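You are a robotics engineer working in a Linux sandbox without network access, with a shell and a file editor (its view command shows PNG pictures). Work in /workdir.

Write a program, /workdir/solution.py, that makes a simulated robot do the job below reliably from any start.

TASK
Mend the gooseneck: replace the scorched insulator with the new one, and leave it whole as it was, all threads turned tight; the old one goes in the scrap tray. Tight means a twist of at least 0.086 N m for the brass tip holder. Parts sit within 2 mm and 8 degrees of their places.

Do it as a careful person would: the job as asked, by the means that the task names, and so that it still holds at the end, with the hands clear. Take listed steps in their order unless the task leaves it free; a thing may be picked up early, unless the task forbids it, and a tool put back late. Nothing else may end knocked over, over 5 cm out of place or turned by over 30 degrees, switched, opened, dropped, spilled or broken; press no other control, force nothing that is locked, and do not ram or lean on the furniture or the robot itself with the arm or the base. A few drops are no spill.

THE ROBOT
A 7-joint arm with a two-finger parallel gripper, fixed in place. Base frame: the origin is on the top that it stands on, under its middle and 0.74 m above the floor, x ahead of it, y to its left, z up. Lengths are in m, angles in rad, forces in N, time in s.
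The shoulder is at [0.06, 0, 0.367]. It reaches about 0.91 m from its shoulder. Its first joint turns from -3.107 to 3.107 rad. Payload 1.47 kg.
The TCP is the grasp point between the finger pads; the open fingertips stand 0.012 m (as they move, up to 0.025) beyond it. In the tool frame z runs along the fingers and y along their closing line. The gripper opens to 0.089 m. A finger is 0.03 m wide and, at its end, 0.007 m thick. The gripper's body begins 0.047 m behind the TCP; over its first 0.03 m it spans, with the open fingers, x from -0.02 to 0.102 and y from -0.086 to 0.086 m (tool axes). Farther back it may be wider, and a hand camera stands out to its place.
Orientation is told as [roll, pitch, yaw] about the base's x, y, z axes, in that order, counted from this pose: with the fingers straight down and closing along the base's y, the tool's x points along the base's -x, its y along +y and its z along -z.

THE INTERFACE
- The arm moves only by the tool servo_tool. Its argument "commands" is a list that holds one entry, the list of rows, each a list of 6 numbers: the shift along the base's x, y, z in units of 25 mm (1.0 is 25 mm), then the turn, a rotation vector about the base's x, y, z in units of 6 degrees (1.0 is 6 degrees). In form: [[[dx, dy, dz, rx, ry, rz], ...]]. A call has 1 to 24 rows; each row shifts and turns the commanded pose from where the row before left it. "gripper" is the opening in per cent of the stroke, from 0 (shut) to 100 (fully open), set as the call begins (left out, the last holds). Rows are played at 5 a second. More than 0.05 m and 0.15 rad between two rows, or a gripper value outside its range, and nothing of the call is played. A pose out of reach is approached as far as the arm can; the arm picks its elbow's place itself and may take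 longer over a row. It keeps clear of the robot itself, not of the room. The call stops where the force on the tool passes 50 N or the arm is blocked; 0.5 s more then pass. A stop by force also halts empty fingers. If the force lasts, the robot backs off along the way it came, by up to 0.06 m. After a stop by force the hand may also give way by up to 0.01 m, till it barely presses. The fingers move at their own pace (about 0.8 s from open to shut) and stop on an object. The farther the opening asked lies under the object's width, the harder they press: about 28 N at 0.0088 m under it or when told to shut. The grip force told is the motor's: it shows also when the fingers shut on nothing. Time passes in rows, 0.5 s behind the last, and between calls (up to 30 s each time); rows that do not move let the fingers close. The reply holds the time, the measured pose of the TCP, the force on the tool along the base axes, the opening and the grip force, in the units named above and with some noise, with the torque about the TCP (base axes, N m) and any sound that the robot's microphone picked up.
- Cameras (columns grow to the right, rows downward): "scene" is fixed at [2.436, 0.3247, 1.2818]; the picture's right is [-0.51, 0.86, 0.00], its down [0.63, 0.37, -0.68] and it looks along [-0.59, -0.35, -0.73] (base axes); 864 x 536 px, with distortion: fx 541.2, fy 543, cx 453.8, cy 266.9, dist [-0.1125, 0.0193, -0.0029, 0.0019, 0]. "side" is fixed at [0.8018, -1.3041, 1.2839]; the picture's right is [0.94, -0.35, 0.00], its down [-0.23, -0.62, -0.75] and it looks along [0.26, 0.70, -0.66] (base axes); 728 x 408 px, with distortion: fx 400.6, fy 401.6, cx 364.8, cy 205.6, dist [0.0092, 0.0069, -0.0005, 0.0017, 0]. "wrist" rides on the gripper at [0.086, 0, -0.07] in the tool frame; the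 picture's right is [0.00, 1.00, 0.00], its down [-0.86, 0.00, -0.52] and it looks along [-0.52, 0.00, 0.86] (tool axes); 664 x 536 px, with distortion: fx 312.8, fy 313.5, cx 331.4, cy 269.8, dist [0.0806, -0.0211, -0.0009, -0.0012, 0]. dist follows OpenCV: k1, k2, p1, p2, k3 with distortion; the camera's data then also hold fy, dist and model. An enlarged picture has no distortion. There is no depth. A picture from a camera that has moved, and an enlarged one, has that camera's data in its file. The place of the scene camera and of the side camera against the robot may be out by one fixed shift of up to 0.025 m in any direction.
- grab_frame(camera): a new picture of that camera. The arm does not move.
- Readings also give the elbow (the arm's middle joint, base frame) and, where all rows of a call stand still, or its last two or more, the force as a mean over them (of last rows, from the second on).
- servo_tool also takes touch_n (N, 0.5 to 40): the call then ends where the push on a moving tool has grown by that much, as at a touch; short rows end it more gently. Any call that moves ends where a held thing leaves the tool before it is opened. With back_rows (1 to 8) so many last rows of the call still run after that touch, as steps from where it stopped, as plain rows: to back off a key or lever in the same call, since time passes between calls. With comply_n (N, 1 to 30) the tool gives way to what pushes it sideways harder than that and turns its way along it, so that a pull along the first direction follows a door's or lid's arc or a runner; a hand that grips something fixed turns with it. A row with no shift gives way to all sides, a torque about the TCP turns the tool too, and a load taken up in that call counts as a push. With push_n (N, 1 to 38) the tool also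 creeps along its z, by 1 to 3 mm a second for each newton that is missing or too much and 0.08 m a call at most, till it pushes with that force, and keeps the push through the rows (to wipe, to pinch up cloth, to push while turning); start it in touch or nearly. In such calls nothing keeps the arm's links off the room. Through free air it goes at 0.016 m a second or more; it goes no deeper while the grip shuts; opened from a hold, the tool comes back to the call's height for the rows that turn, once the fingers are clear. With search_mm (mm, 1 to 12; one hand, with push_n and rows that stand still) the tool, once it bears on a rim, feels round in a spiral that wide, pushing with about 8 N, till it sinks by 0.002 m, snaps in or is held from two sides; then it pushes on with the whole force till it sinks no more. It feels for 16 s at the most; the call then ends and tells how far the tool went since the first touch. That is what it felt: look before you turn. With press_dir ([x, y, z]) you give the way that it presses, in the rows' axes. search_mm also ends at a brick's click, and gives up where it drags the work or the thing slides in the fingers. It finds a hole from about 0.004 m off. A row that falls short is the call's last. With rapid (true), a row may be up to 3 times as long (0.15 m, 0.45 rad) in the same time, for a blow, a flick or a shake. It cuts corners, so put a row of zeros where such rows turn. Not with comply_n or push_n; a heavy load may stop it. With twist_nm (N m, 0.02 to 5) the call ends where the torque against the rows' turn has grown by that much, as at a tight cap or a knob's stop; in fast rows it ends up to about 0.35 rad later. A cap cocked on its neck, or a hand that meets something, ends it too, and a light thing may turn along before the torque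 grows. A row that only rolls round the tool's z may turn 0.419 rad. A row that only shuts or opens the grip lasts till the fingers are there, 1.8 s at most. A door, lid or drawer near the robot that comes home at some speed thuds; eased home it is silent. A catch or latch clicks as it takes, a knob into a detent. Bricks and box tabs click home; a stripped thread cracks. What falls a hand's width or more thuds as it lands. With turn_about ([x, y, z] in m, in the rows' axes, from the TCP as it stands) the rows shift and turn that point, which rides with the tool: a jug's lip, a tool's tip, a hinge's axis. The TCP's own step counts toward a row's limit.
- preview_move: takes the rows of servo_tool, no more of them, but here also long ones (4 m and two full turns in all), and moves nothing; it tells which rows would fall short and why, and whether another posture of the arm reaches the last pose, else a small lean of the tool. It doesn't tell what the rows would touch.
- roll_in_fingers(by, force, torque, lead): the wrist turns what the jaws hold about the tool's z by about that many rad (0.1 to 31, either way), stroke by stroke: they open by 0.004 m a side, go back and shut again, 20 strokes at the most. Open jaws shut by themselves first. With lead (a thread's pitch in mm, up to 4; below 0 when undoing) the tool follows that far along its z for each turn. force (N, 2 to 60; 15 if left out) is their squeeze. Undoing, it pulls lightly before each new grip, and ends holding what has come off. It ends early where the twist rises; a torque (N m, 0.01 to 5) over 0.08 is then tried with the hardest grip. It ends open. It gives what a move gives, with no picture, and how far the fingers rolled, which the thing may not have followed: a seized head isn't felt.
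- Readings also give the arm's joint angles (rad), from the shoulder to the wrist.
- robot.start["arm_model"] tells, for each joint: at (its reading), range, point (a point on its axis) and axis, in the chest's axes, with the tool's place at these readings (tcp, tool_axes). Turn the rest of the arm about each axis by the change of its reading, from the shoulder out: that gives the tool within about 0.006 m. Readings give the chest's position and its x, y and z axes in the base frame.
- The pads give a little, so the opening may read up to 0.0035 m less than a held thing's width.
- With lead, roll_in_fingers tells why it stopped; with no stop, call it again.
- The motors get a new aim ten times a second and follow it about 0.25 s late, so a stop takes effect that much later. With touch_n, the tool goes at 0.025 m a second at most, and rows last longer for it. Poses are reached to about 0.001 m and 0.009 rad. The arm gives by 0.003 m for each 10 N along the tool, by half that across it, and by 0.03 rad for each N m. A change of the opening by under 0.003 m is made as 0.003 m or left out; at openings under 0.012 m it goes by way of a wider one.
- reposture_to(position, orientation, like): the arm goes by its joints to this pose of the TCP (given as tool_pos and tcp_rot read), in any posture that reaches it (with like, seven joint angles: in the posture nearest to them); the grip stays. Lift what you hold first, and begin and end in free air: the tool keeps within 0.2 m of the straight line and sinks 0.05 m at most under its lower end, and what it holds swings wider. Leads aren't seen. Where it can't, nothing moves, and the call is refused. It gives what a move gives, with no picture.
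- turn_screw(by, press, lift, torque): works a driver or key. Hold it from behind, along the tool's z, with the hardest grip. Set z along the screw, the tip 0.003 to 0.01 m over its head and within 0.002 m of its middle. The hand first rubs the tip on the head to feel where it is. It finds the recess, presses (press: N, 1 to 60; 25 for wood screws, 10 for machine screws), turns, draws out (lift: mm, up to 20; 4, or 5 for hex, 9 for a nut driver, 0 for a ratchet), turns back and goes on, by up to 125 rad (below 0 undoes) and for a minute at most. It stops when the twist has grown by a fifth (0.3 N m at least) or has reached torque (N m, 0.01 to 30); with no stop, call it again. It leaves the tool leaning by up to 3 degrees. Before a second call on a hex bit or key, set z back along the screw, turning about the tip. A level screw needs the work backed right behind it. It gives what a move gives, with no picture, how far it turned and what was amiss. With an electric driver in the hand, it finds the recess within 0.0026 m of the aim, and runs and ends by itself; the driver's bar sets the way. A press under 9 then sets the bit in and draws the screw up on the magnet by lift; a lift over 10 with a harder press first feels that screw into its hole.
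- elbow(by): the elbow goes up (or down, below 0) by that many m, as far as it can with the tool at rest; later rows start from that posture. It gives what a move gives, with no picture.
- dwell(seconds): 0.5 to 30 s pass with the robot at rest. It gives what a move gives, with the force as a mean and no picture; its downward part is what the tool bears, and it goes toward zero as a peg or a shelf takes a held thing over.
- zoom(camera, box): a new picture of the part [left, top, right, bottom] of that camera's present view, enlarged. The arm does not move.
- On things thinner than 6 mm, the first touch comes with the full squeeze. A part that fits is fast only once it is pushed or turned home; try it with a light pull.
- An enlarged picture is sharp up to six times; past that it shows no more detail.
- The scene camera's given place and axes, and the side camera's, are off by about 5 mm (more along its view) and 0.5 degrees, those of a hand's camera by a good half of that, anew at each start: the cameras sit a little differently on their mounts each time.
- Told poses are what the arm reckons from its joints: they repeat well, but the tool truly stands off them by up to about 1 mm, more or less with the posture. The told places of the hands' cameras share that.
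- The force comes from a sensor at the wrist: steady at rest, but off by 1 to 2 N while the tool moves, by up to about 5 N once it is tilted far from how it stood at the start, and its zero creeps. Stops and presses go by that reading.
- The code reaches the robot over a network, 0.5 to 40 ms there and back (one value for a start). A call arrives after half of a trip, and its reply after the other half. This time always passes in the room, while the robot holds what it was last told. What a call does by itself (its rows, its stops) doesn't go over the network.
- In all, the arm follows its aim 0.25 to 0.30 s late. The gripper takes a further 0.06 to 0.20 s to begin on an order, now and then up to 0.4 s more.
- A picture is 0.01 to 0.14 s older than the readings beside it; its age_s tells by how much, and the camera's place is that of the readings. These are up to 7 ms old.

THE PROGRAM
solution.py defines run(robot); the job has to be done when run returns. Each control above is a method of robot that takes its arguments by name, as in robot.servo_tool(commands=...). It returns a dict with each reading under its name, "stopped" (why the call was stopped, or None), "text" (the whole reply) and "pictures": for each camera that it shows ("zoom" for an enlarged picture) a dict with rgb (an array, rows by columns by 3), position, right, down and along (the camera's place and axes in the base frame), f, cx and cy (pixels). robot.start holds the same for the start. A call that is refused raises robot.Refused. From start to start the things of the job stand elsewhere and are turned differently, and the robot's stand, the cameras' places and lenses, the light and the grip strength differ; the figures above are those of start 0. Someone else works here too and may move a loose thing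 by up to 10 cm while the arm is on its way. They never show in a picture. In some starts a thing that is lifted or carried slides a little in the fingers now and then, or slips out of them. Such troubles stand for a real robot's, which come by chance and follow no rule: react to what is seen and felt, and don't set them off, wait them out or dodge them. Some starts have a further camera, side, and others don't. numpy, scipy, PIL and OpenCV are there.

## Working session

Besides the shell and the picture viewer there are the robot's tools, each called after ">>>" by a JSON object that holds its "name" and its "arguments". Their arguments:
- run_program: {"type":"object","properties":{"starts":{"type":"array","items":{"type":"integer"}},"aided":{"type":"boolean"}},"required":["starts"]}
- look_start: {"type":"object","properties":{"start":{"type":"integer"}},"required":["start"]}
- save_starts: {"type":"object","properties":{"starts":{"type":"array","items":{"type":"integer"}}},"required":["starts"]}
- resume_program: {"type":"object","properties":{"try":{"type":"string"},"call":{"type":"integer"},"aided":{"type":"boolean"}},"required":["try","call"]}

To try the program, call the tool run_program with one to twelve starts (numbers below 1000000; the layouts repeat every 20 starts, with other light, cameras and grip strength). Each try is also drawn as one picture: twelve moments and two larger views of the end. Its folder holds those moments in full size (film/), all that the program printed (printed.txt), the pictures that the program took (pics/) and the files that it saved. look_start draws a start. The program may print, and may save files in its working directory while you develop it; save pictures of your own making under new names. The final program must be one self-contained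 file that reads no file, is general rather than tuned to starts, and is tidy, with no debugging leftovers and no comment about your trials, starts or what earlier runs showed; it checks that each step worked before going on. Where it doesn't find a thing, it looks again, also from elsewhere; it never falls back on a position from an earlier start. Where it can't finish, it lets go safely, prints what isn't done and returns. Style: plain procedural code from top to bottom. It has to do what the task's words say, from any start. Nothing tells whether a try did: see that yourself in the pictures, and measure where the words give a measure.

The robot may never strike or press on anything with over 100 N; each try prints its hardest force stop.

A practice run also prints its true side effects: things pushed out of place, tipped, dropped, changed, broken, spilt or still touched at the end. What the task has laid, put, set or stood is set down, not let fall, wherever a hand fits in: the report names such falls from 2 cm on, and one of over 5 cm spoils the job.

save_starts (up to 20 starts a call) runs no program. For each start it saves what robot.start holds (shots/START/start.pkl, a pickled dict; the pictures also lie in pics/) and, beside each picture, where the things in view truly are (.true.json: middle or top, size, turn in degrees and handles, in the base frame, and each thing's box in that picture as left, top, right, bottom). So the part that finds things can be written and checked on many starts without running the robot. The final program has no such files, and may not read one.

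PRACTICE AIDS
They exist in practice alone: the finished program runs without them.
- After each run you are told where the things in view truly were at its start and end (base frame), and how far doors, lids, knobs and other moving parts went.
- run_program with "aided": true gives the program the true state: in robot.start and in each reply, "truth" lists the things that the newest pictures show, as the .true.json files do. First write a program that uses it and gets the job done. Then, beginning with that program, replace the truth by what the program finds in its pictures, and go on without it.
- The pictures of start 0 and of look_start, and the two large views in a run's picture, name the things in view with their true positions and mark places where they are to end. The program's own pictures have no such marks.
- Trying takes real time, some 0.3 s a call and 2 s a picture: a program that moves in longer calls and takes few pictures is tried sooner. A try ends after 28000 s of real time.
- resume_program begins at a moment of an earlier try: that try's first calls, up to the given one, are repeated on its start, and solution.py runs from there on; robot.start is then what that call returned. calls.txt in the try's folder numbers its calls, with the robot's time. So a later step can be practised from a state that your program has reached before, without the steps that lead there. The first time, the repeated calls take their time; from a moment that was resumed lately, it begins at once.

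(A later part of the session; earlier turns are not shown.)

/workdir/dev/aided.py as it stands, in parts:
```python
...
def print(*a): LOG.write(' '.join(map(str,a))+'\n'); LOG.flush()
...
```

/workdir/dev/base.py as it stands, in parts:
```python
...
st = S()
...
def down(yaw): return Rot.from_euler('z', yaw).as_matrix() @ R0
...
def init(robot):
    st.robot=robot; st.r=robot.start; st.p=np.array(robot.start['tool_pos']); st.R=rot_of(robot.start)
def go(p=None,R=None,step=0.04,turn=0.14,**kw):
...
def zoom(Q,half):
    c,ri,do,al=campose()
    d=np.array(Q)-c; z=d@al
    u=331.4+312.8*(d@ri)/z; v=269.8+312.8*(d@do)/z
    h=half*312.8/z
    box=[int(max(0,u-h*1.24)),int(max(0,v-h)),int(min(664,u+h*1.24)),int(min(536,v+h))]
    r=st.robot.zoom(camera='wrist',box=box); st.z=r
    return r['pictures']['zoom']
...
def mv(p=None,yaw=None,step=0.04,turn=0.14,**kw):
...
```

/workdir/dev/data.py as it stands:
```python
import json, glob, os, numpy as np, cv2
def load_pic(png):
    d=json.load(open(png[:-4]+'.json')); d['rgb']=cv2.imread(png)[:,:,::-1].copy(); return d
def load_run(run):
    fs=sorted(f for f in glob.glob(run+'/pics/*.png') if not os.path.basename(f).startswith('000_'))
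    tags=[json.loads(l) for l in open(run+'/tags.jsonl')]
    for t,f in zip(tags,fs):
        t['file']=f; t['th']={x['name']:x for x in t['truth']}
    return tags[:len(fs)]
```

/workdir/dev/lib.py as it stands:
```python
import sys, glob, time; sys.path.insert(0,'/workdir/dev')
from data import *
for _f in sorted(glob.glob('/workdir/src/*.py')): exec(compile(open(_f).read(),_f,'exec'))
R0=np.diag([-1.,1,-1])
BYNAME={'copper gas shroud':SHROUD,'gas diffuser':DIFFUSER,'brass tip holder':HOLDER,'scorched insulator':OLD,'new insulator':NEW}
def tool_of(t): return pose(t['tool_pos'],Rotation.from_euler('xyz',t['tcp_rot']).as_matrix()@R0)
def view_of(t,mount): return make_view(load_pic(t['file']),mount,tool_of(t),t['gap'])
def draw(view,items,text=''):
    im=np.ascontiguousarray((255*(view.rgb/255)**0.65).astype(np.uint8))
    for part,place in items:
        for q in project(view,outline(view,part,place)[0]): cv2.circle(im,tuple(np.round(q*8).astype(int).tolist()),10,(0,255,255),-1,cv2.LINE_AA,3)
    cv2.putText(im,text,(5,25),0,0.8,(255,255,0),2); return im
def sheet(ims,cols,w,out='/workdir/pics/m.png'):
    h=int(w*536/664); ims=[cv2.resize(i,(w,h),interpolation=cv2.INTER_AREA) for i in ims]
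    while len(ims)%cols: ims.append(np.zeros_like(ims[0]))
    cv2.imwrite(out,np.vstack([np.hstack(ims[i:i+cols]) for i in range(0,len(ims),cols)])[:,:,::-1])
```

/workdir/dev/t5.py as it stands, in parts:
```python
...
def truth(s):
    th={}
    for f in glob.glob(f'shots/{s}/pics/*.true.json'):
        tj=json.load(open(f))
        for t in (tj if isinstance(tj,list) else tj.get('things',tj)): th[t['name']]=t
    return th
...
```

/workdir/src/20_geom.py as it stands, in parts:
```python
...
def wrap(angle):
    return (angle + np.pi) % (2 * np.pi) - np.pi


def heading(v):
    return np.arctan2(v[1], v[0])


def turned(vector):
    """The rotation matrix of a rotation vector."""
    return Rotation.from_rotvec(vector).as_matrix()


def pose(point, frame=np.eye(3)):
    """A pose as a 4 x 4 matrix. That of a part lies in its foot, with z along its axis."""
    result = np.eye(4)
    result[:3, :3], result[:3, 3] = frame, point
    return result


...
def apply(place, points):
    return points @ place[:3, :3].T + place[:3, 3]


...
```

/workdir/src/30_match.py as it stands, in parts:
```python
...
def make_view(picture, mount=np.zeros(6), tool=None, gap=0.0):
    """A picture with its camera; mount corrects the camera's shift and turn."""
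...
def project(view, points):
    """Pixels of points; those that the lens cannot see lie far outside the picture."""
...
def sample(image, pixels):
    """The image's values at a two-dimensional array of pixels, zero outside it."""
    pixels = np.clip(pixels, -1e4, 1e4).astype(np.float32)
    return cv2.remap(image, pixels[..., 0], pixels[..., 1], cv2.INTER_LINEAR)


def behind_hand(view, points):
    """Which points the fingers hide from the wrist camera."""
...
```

```bash
cd /workdir && head -c 3000 runs/022_start1/printed.txt | cut -c1-260
```

```text
still1 [[ 0.   0.   0.   0.   0.   0.   0.   0. ]
 [-0.5 -0.5 -0.5 -0.5 -0.5 -0.5 -0.5 -0.5]
 [-0.2 -0.1 -0.1 -0.1 -0.1 -0.1 -0.1 -0.1]]
dwell [[ 0.   0.   0.   0.   0.   0. ]
 [-0.5 -0.5 -0.5 -0.5 -0.5 -0.5]
 [-0.1 -0.1 -0.1 -0.1 -0.1 -0.1]]
cam [[0. 0. 0. 0. 0. 0.]
 [0. 0. 0. 0. 0. 0.]
 [0. 0. 0. 0. 0. 0.]]
updown [[-0.2  0.  -0.2 -0.3 -0.7 -0.3]
 [-0.1 -0.4 -0.5 -0.3 -0.2 -0.2]
 [ 0.2  0.3  0.8  0.6  0.4  1.2]]
fine [[-0.2 -0.2 -0.1  0.8 -0.3 -0.2  0.  -0.3]
 [-0.4 -0.3  0.7 -0.4 -0.2 -0.2  0.9 -0.3]
 [ 0.2  0.3 -0.7  0.4  0.1  0.2 -1.   0.1]]
2.5 [50.2 -0.2  0.7]
2.5 [ 0.2 -0.3  0.4]
2.6000000000000014 [49.8  0.1  0.9]
2.5 [ 0.2 -0.7  0.4]
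2.5 [49.7  0.   0.2]
2.5 [-0.1 -0.1  0.6]
t: 52.4
tool_pos: [0.2299, 0.4699, 0.2506]
tcp_rot: [0.002, 0.005, -1.901]
ft_force: [0.2, -0.2, 0.1]
ft_torque: [0.04, 0.03, 0.01]
finger_gap: 0.0888
gripper_force: 0.1
joint angles: [1.079, 0.182, 0.152, 2.051, -0.037, 0.906, 0.01]
elbow: [0.1019, 0.0959, 0.6461]
joints allow a turn about the tool's z of: [3.142, -3.142]
chest position: [-0.0, -0.0001, 0.3668]
chest axes: [[1.0, 0.0, 0.0], [0.0, 1.0, 0.0], [0.0, 0.0, 1.0]]
{'stopped': None, 'text': 'would fall short: row 1 (row 1: the arm is stretched; short by 0.08 m and 0.0 rad; no clear posture reaches the last pose from here; it does with the tool turned by [0.489, -0.175, 0.0] rad about the base axes)', 'would fall short': 
{'stopped': None, 'text': 'every row is in reach', 'every row is in reach': '', 'truth': [{'name': 'new insulator', 'centre': [0.273, 0.331, 0.007], 'size': [0.027, 0.026, 0.014], 'yaw': -73.0, 'tilt': 0, 'foot_top_z': [0.0, 0.014]}, {'name': 'brass tip holder
```

```bash
cd /workdir && cat dev/base.py > solution.py && cat >> solution.py <<'E'
def run(robot):
    init(robot)
    sp=robot.start['pictures']['side']; c=np.array(sp['position']); A=np.array([sp['right'],sp['down'],sp['along']]).T
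    def z(Q,half,name):
        d=(np.array(Q)-c)@A; u=sp['cx']+sp['f']*d[0]/d[2]; v=sp['cy']+sp['f']*d[1]/d[2]; h=half*sp['f']/d[2]
        r=robot.zoom(camera='side',box=[int(u-1.24*h),int(v-h),int(u+1.24*h),int(v+h)]); print(name,st.r['tool_pos'],st.r['tcp_rot'],st.r['finger_gap'])
    p=np.array([0.3,0.33,0.2]); a=np.arctan2(*(c-p)[1::-1])
    mv([0.3,0.33,0.3],a+np.pi/2); mv(p,gripper=50); z(p+[0,0,0.08],0.16,'a')
    mv(p,a+np.pi); z(p+[0,0,0.08],0.16,'b')
    mv([0.36,0.2,0.2],np.radians(-130+90)); mv([0.33,0.22,0.1]); go(R=Rot.from_rotvec(-0.6*down(np.radians(-40))[:,1]).as_matrix()@st.R); robot.grab_frame(camera='wrist')
E
```

```text
(no output)
```

>>> {"name": "run_program", "arguments": {"starts": [1]}}

```text
start 1: the program ran to its end; ended at 15 s after 9 calls; force stops 0; side effects: none; picture: runs/023_start1/film.png
truly, at the start (base frame, m): new insulator middle [0.273, 0.331, 0.007], turned -73.0 degrees; brass tip holder middle [0.23, 0.47, 0.142], turned -130.0 degrees; copper gas shroud middle [0.23, 0.47, 0.138], turned -130.0 degrees; scorched insulator middle [0.23, 0.47, 0.107], turned -130.0 degrees; scrap tray top [0.27, 0.63, 0.004], turned 90.0 degrees; leaflet middle [-0.126, 0.442, 0.133], turned 89.0 degrees; torch gooseneck middle [0.166, 0.393, 0.061], turned -130.0 degrees
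truly, at the end (base frame, m): new insulator middle [0.273, 0.331, 0.007], turned -73.0 degrees; brass tip holder middle [0.23, 0.47, 0.142], turned -130.0 degrees; copper gas shroud middle [0.23, 0.47, 0.138], turned -130.0 degrees; scrap tray top [0.27, 0.63, 0.004], turned 90.0 degrees; fittings pack middle [0.24, 0.01, 0.013], turned 176.0 degrees; torch gooseneck middle [0.166, 0.393, 0.061], turned -130.0 degrees; brown mailer right inner wall middle [0.258, -0.076, 0.002], turned to 0.0 degrees (shut 90.0, open 0.0); brown mailer right wall top middle [0.258, -0.105, 0.002], turned to 0.0 degrees (shut 90.0, open 0.0); brown mailer right front ear middle [0.345, -0.138, 0.002], turned to -0.0 degrees (shut 90.0, open 0.0); brown mailer right outer wall middle [0.258, -0.135, 0.002], turned to 0.0 degrees (shut 90.0, open 0.0); brown mailer right back ear middle [0.171, -0.138, 0.002], turned to 0.0 degrees (shut 90.0, open 0.0); scrap tray middle [0.27, 0.63, 0.015], turned 90.0 degrees
truly, parts that move: brown mailer right inner wall turns from 90 (shut) to 0 (open) degrees: 0 at the start, 0 to 0 on the way, 0 at the end; brown mailer right wall top turns from 90 (shut) to 0 (open) degrees: 0 at the start, 0 to 0 on the way, 0 at the end; brown mailer right front ear turns from 90 (shut) to 0 (open) degrees: -0 at the start, -0 to -0 on the way, -0 at the end; brown mailer right outer wall turns from 90 (shut) to 0 (open) degrees: 0 at the start, 0 to 0 on the way, 0 at the end; brown mailer right back ear turns from 90 (shut) to 0 (open) degrees: 0 at the start, 0 to 0 on the way, 0 at the end
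a [0.2999, 0.3296, 0.1999] [0.005, 0.0, 0.773] 0.0449
b [0.3, 0.3304, 0.1994] [0.0, -0.002, 2.341] 0.0449
```

```bash
cd /workdir && ls runs/023_start1/pics && cat > dev/t6.py <<'E'
from lib import *
fs=sorted(glob.glob('runs/023_start1/pics/*zoom.png')); ims=[]
def box(im,v,T,lo,hi,col):
    C=np.array([[x,y,z] for x in (lo[0],hi[0]) for y in (lo[1],hi[1]) for z in (lo[2],hi[2])]); q=project(v,apply(T,C)).astype(int)
    for i in range(8):
        for b in (1,2,4):
            if not i&b: cv2.line(im,tuple(q[i].tolist()),tuple(q[i|b].tolist()),col,1,cv2.LINE_AA)
for f,yaw in zip(fs,(0.773,2.341)):
    v=make_view(load_pic(f)); im=np.ascontiguousarray((255*(v.rgb/255)**0.6).astype(np.uint8)); T=pose([0.3,0.33,0.2],turned(Z*yaw)@R0)
    box(im,v,T,(-0.015,-0.035,-0.02),(0.015,0.035,0.025),(0,255,255)); box(im,v,T,(-0.02,-0.086,-0.077),(0.102,0.086,-0.047),(255,255,0)); box(im,v,T,(-0.045,-0.06,-0.25),(0.115,0.06,-0.077),(255,0,255)); ims.append(cv2.resize(im,(960,776)))
v=make_view(load_pic(sorted(glob.glob('runs/023_start1/pics/*wrist.png'))[-1])); im=np.ascontiguousarray((255*(v.rgb/255)**0.6).astype(np.uint8)); T=pose([0.23,0.47,0],turned(Z*np.radians(-130)))
box(im,v,T,(-0.05,-0.05,0),(0.25,0.05,0.012),(0,255,255)); box(im,v,T,(0,-0.01,0.035),(0.12,0.01,0.055),(255,255,0)); box(im,v,T,(0.13,-0.03,0.012),(0.23,0.03,0.08),(255,0,255))
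ims.append(cv2.resize(im,(960,776))); 
S,Zs=np.mgrid[0:1,0:1]
Zg,U=np.mgrid[0.2:-0.042:-0.00031,-0.06:0.27:0.00034]; P=apply(T,np.stack([U,0*U,Zg],-1)); im=sample(v.rgb,project(v,P)); im=np.ascontiguousarray((255*(im/255)**0.6).astype(np.uint8))
for z in range(0,200,20): cv2.line(im,(0,int((200-z)/0.31)),(2000,int((200-z)/0.31)),(255,255,0),1)
for u in range(-40,270,20): cv2.line(im,(int((u+60)/0.34),0),(int((u+60)/0.34),2000),(255,255,0) if u%100 else (255,0,0),1)
ims.append(cv2.resize(im,(960,776)))
sheet(ims,2,900)
E
python3 dev/t6.py
```

```text
000_scene.json
000_scene.png
000_side.json
000_side.png
000_wrist.json
000_wrist.png
003_zoom.json
003_zoom.png
006_zoom.json
006_zoom.png
011_wrist.json
011_wrist.png
```

View /workdir/pics/m.png

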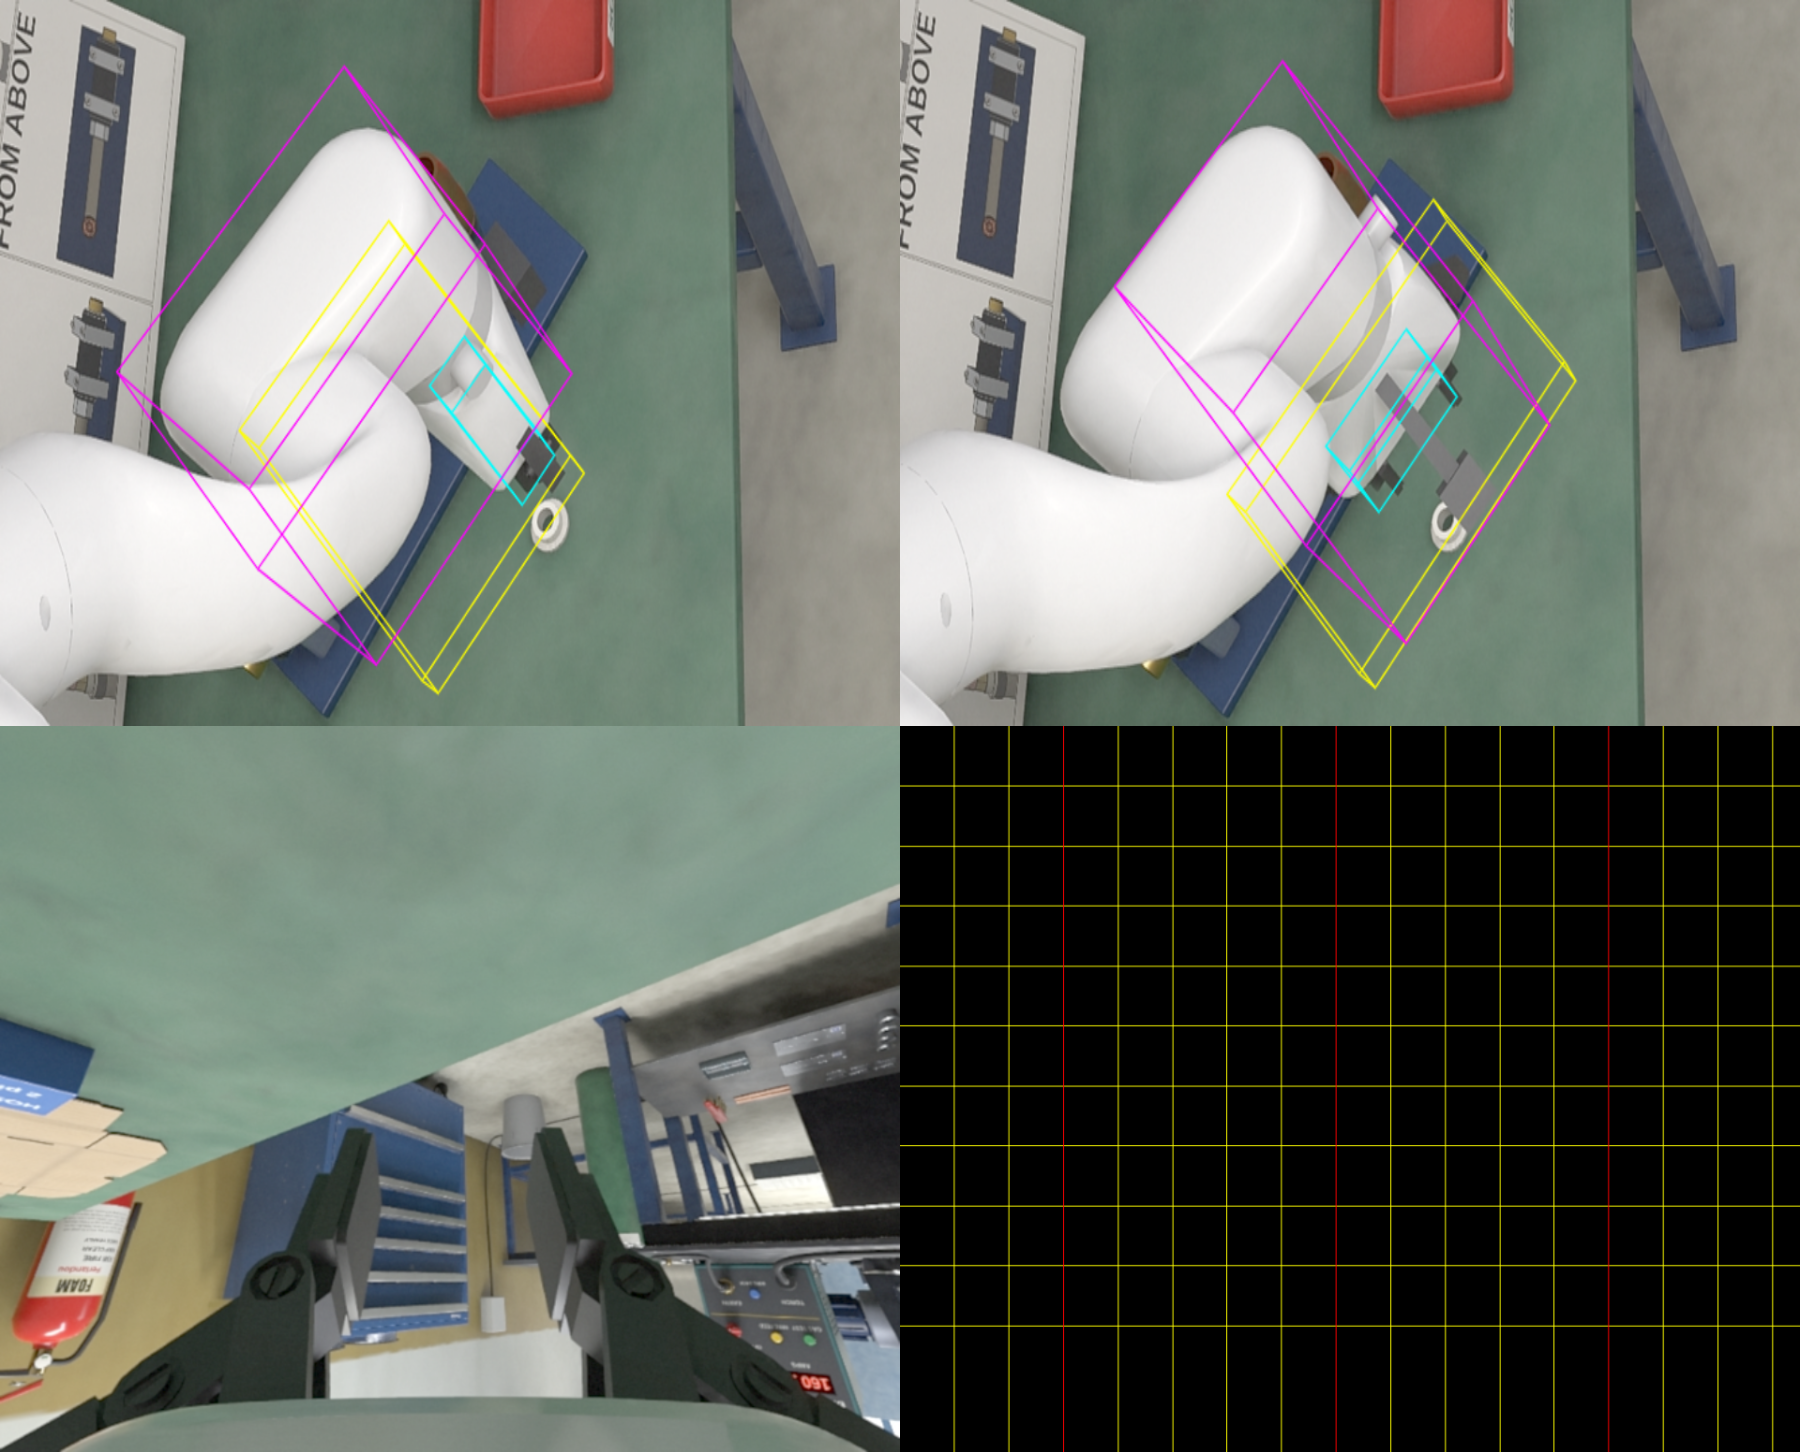

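```bash
cd /workdir && cat > dev/t6.py <<'E'
from lib import *
x=np.load('dev/cal6.npy'); ims=[]
v=make_view(load_pic('runs/021_start6/pics/130_wrist.png'),x[:6]); T=pose([0.53,0.205,0],turned(Z*np.radians(-175)))
Zg,U=np.mgrid[0.14:-0.02:-0.0004,-0.06:0.28:0.0004]; im=sample(v.rgb,project(v,apply(T,np.stack([U,0*U,Zg],-1)))); im=np.ascontiguousarray((255*(im/255)**0.6).astype(np.uint8))
for z in range(0,140,20): cv2.line(im,(0,int((140-z)/0.4)),(2000,int((140-z)/0.4)),(255,255,0),1)
for u in range(-40,280,20): cv2.line(im,(int((u+60)/0.4),0),(int((u+60)/0.4),2000),(255,255,0) if u%100 else (255,0,0),1)
ims.append(im)
for f,z in (('019',0.075),('130',0.075),('148',0.075)):
    v=make_view(load_pic(f'runs/021_start6/pics/{f}_wrist.png'),x[:6])
    W,U=np.mgrid[0.08:-0.08:-0.0004,-0.06:0.28:0.0004]; im=sample(v.rgb,project(v,apply(T,np.stack([U,W,0*U+z],-1)))); im=np.ascontiguousarray((255*(im/255)**0.6).astype(np.uint8))
    for z in range(0,160,20): cv2.line(im,(0,int(z/0.4)),(2000,int(z/0.4)),(255,255,0) if z!=80 else (255,0,0),1)
    for u in range(-40,280,20): cv2.line(im,(int((u+60)/0.4),0),(int((u+60)/0.4),2000),(255,255,0) if u%100 else (255,0,0),1)
    ims.append(im[:400])
ims[0]=ims[0][:400]
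cv2.imwrite('pics/m.png',np.vstack([np.hstack(ims[:2]),np.hstack(ims[2:])])[:,:,::-1])
E
python3 dev/t6.py
```

```text
(no output)
```

View /workdir/pics/m.png

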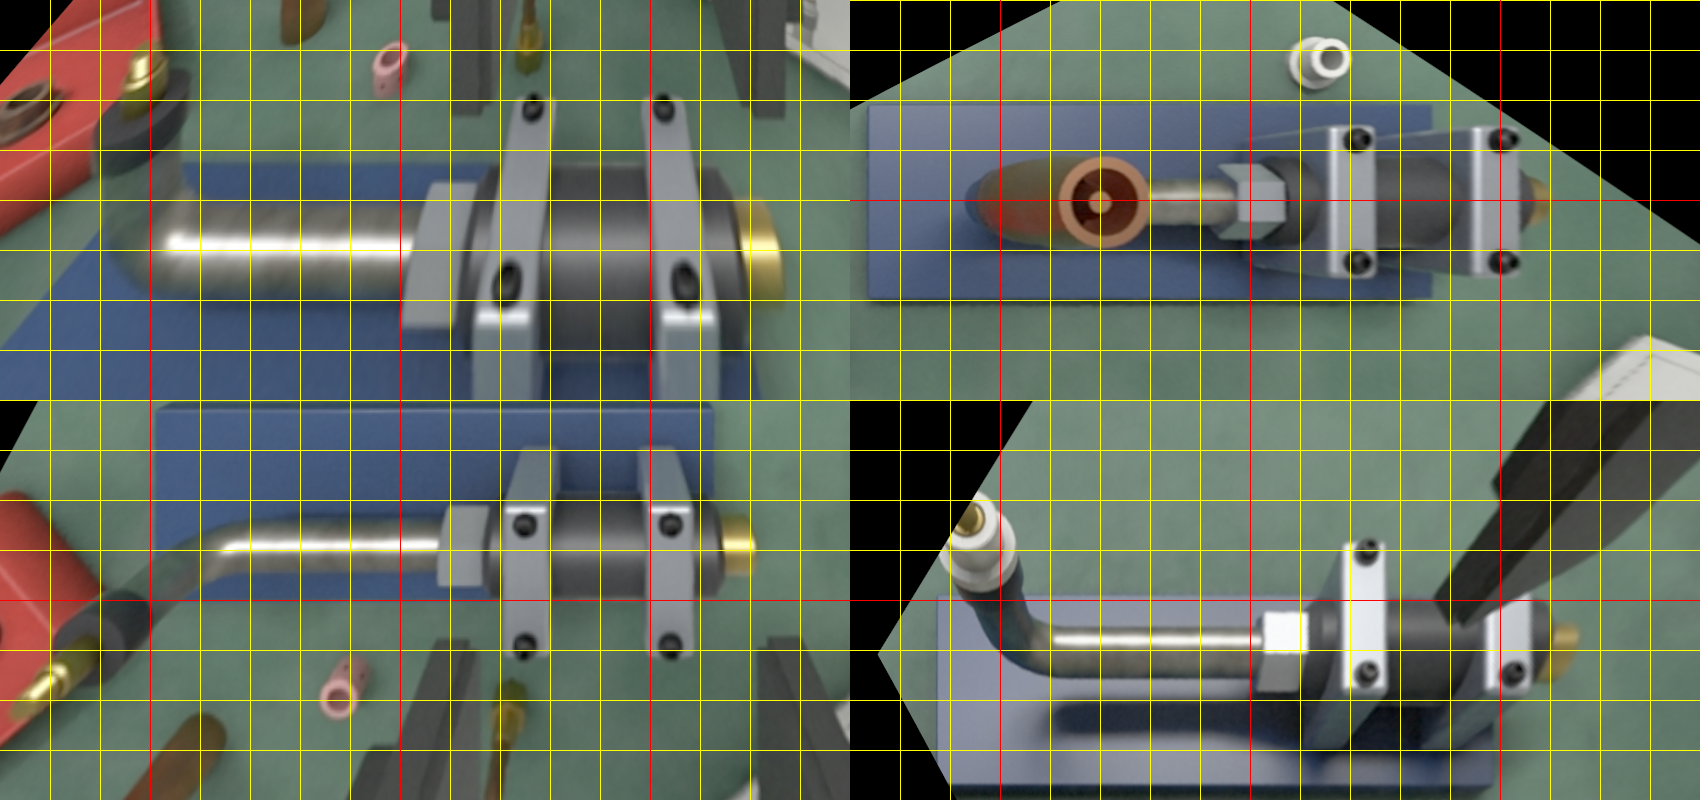

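```bash
cd /workdir && cat > src/40_map.py <<'E'


# ---------------------------------------------------------------- mapping the bench

CELL = 0.003
CELLS = np.stack(np.meshgrid(*[np.arange(-1, 1, CELL)] * 2, [0.0]), -1)[:, :, 0]
PLATE_SIZE, TRAY_SIZE = np.array([0.3, 0.1, 0.012]), np.array([0.13, 0.1, 0.03])
TRAY_FLOOR = 0.004


def colours(view):
    """Masks of the bench's green, the torch plate's blue and the tray's red, in three layers."""
    r, g, b = np.moveaxis(np.log(cv2.GaussianBlur(view.rgb, (0, 0), 0.8) + 4), -1, 0)
    green = (g - r > 0.07) & (g - b > 0.05) & (g - b < 0.5) & (2 * g - r - b > 0.22)
    blue = (b - g > 0.09) & (b - r > 0.11)
    red = (r - g > 0.45) & (np.abs(g - b) < 0.35)
    return np.dstack([green, blue, red]).astype(np.float32)


def chart(views, height):
    """Per map cell, whether any of the views shows green, blue, red there, at that height."""
    seen = np.zeros(CELLS.shape, bool)
    for view in views:
        shown = sample(colours(view), project(view, CELLS + Z * height)) > 0.5
        if view.tool is not None:
            shown &= ~behind_hand(view, CELLS + Z * height)[..., None]
        seen |= shown
    return seen


def lookup(layer, points):
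    """A map layer's values at points."""
    index = np.clip(np.round((points[..., :2] + 1) / CELL).astype(int), 0, len(CELLS) - 1)
    return layer[index[..., 1], index[..., 0]]


def disc(radius):
    return cv2.getStructuringElement(cv2.MORPH_ELLIPSE, (2 * int(radius / CELL) + 1,) * 2)


def depth_inside(mask):
    return cv2.distanceTransform(mask.astype(np.uint8), cv2.DIST_L2, 5) * CELL


def bench_top(green):
    """The bench as a mask: the hull of the largest green patch."""
    green = cv2.morphologyEx(green.astype(np.uint8), cv2.MORPH_OPEN, disc(0.012))
    patches = cv2.findContours(green, cv2.RETR_EXTERNAL, cv2.CHAIN_APPROX_SIMPLE)[0]
    top = np.zeros_like(green)
    if patches:
        cv2.fillConvexPoly(top, cv2.convexHull(max(patches, key=cv2.contourArea)), 1)
    return top > 0


def fit_box(own, green, size):
    """The pose of the rectangle that covers most of its own colour and least green, or None."""
    own = cv2.morphologyEx(own.astype(np.uint8), cv2.MORPH_OPEN, disc(0.003))
    evidence = own - (green & (own == 0)).astype(np.float32)
    half = int(np.hypot(*size[:2]) / 2 / CELL) + 4
    row, column = np.unravel_index(cv2.blur(np.float32(own), (half, half)).argmax(), own.shape)
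    window = np.s_[max(row - 2 * half, 0):row + 2 * half, max(column - 2 * half, 0):column + 2 * half]
    y, x = np.mgrid[-half:half + 1, -half:half + 1] * CELL
    best, found = 0.15, None
    for angle in np.radians(np.arange(0, 180, 1.5)):
        out = np.maximum(np.abs(x * np.cos(angle) + y * np.sin(angle)) - size[0] / 2,
                         np.abs(y * np.cos(angle) - x * np.sin(angle)) - size[1] / 2)
        box = np.clip(0.5 - out / CELL, 0, 1)
        score = cv2.filter2D(evidence[window], -1, box / box.sum(), borderType=cv2.BORDER_CONSTANT)
        if score.max() > best:
            best = score.max()
            found = pose(CELLS[window][np.unravel_index(score.argmax(), score.shape)], turned(Z * angle))
    return found


def within(box, size, points, margin=0.0):
    """Whether points lie over a rectangle."""
    local = apply(np.linalg.inv(box), points)
    return (np.abs(local[..., :2]) < size[:2] / 2 + margin).all(-1)
E
cat > dev/t7.py <<'E'
from lib import *
from t5 import truth
import pickle
np.set_printoptions(precision=1,suppress=True,linewidth=220); ims=[]
for s in range(20):
    d=pickle.load(open(f'shots/{s}/start.pkl','rb')); th=truth(s)
    g=th['copper gas shroud']; u=turned(Z*np.radians(g['yaw']))@X; C=at(g['centre'],0)+0.1*u; tray=np.array(th['scrap tray'].get('top',th['scrap tray'].get('centre')))
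    out=[]
    for cams in (['scene'],['side']):
        t0=time.time(); m=chart([make_view(d['pictures'][c]) for c in cams],0.01); top=bench_top(m[...,0])
        p=fit_box(m[...,1]&top,m[...,0],PLATE_SIZE); t=fit_box(m[...,2]&top,m[...,0],TRAY_SIZE)
        out+=[None if p is None else np.r_[(p[:3,3]-C)[:2]*1e3,np.degrees(wrap(2*(heading(p[:3,0])-heading(u)))/2)],None if t is None else (t[:3,3]-tray)[:2]*1e3]
        if cams==['scene']:
            im=(m[...,[2,0,1]]*200).astype(np.uint8)+(top[...,None]*55).astype(np.uint8); ims.append(np.ascontiguousarray(im[::-1]))
    print(s,*out,'%.1f'%(time.time()-t0))
sheet(ims,5,380)
E
python3 dev/t7.py
```

```text
0 [-20.4 -17.3   1. ] [-52. -18.] [-5.4  0.7  1. ] [-13.   0.] 0.4
1 [13.3  7.6 -0.5] [ -1. -10.] [13.3  4.6  1. ] [-1. 11.] 0.4
2 [-11.4  22.7  -0.5] [-43.  22.] [15.6 16.7  1. ] [ 8. 46.] 0.5
3 [37.3  8.6  1. ] [ 17. -12.] [ 13.3 -12.4   1. ] [ 14. -15.] 0.4
4 [7.3 7.6 1. ] [-16.  17.] [  7.3 -10.4  -0.5] [ -4. -31.] 0.4
5 [30.3  5.6  1. ] [ 10. -12.] [3.3 8.6 1. ] [-20.  24.] 0.4
6 [ 18.6 -20.3   1. ] [-22. -27.] [21.6 15.7  1. ] [14. 12.] 0.4
7 [  3.6 -14.3   1. ] [-1.  3.] [ 39.6 -11.3   1. ] [ -7. -15.] 0.4
8 [15.3 12.6  1. ] [ -5. -14.] [-11.7 -17.4   1. ] [-26. -17.] 0.4
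9 [  2.3 -13.4   1. ] [-15. -34.] [11.3 19.6  1. ] [-12.  32.] 0.4
10 [-21.7  -4.4  -0.5] [-33. -28.] [ 2.3 -4.4  1. ] [-30. -34.] 0.4
11 [-17.4   4.7  -0.5] [-46.   1.] [ 18.6 -10.3  -0.5] [17.  7.] 0.4
12 [-26.7 -23.4  -0.5] [-26. -26.] [ 3.3 -5.4  1. ] [-17. -26.] 0.4
13 [  4.3 -33.4   1. ] [-10. -54.] [  4.3 -12.4   1. ] [-19.   0.] 0.4
14 [17.3 -1.4  1. ] [12. -4.] [ 29.3 -10.4  -0.5] [ 18. -28.] 0.4
15 [-20.4  -7.3  -0.5] [-52. -17.] [-26.4 -13.3   1. ] [-64.  -8.] 0.4
16 [ 3.6 -8.3  1. ] [-22.  -3.] [  9.6 -17.3  -0.5] [11.  0.] 0.4
17 [-11.4 -23.3   1. ] [-58. -24.] [-20.4 -17.3   1. ] [-25. -18.] 0.4
18 [ 3.6  4.7 -0.5] [-31.  -5.] [-11.4  13.7  -0.5] [-55.  16.] 0.4
19 [ 9.6 18.7 -0.5] [-28.  12.] [15.6 12.7 -0.5] [ 5. 12.] 0.4
```

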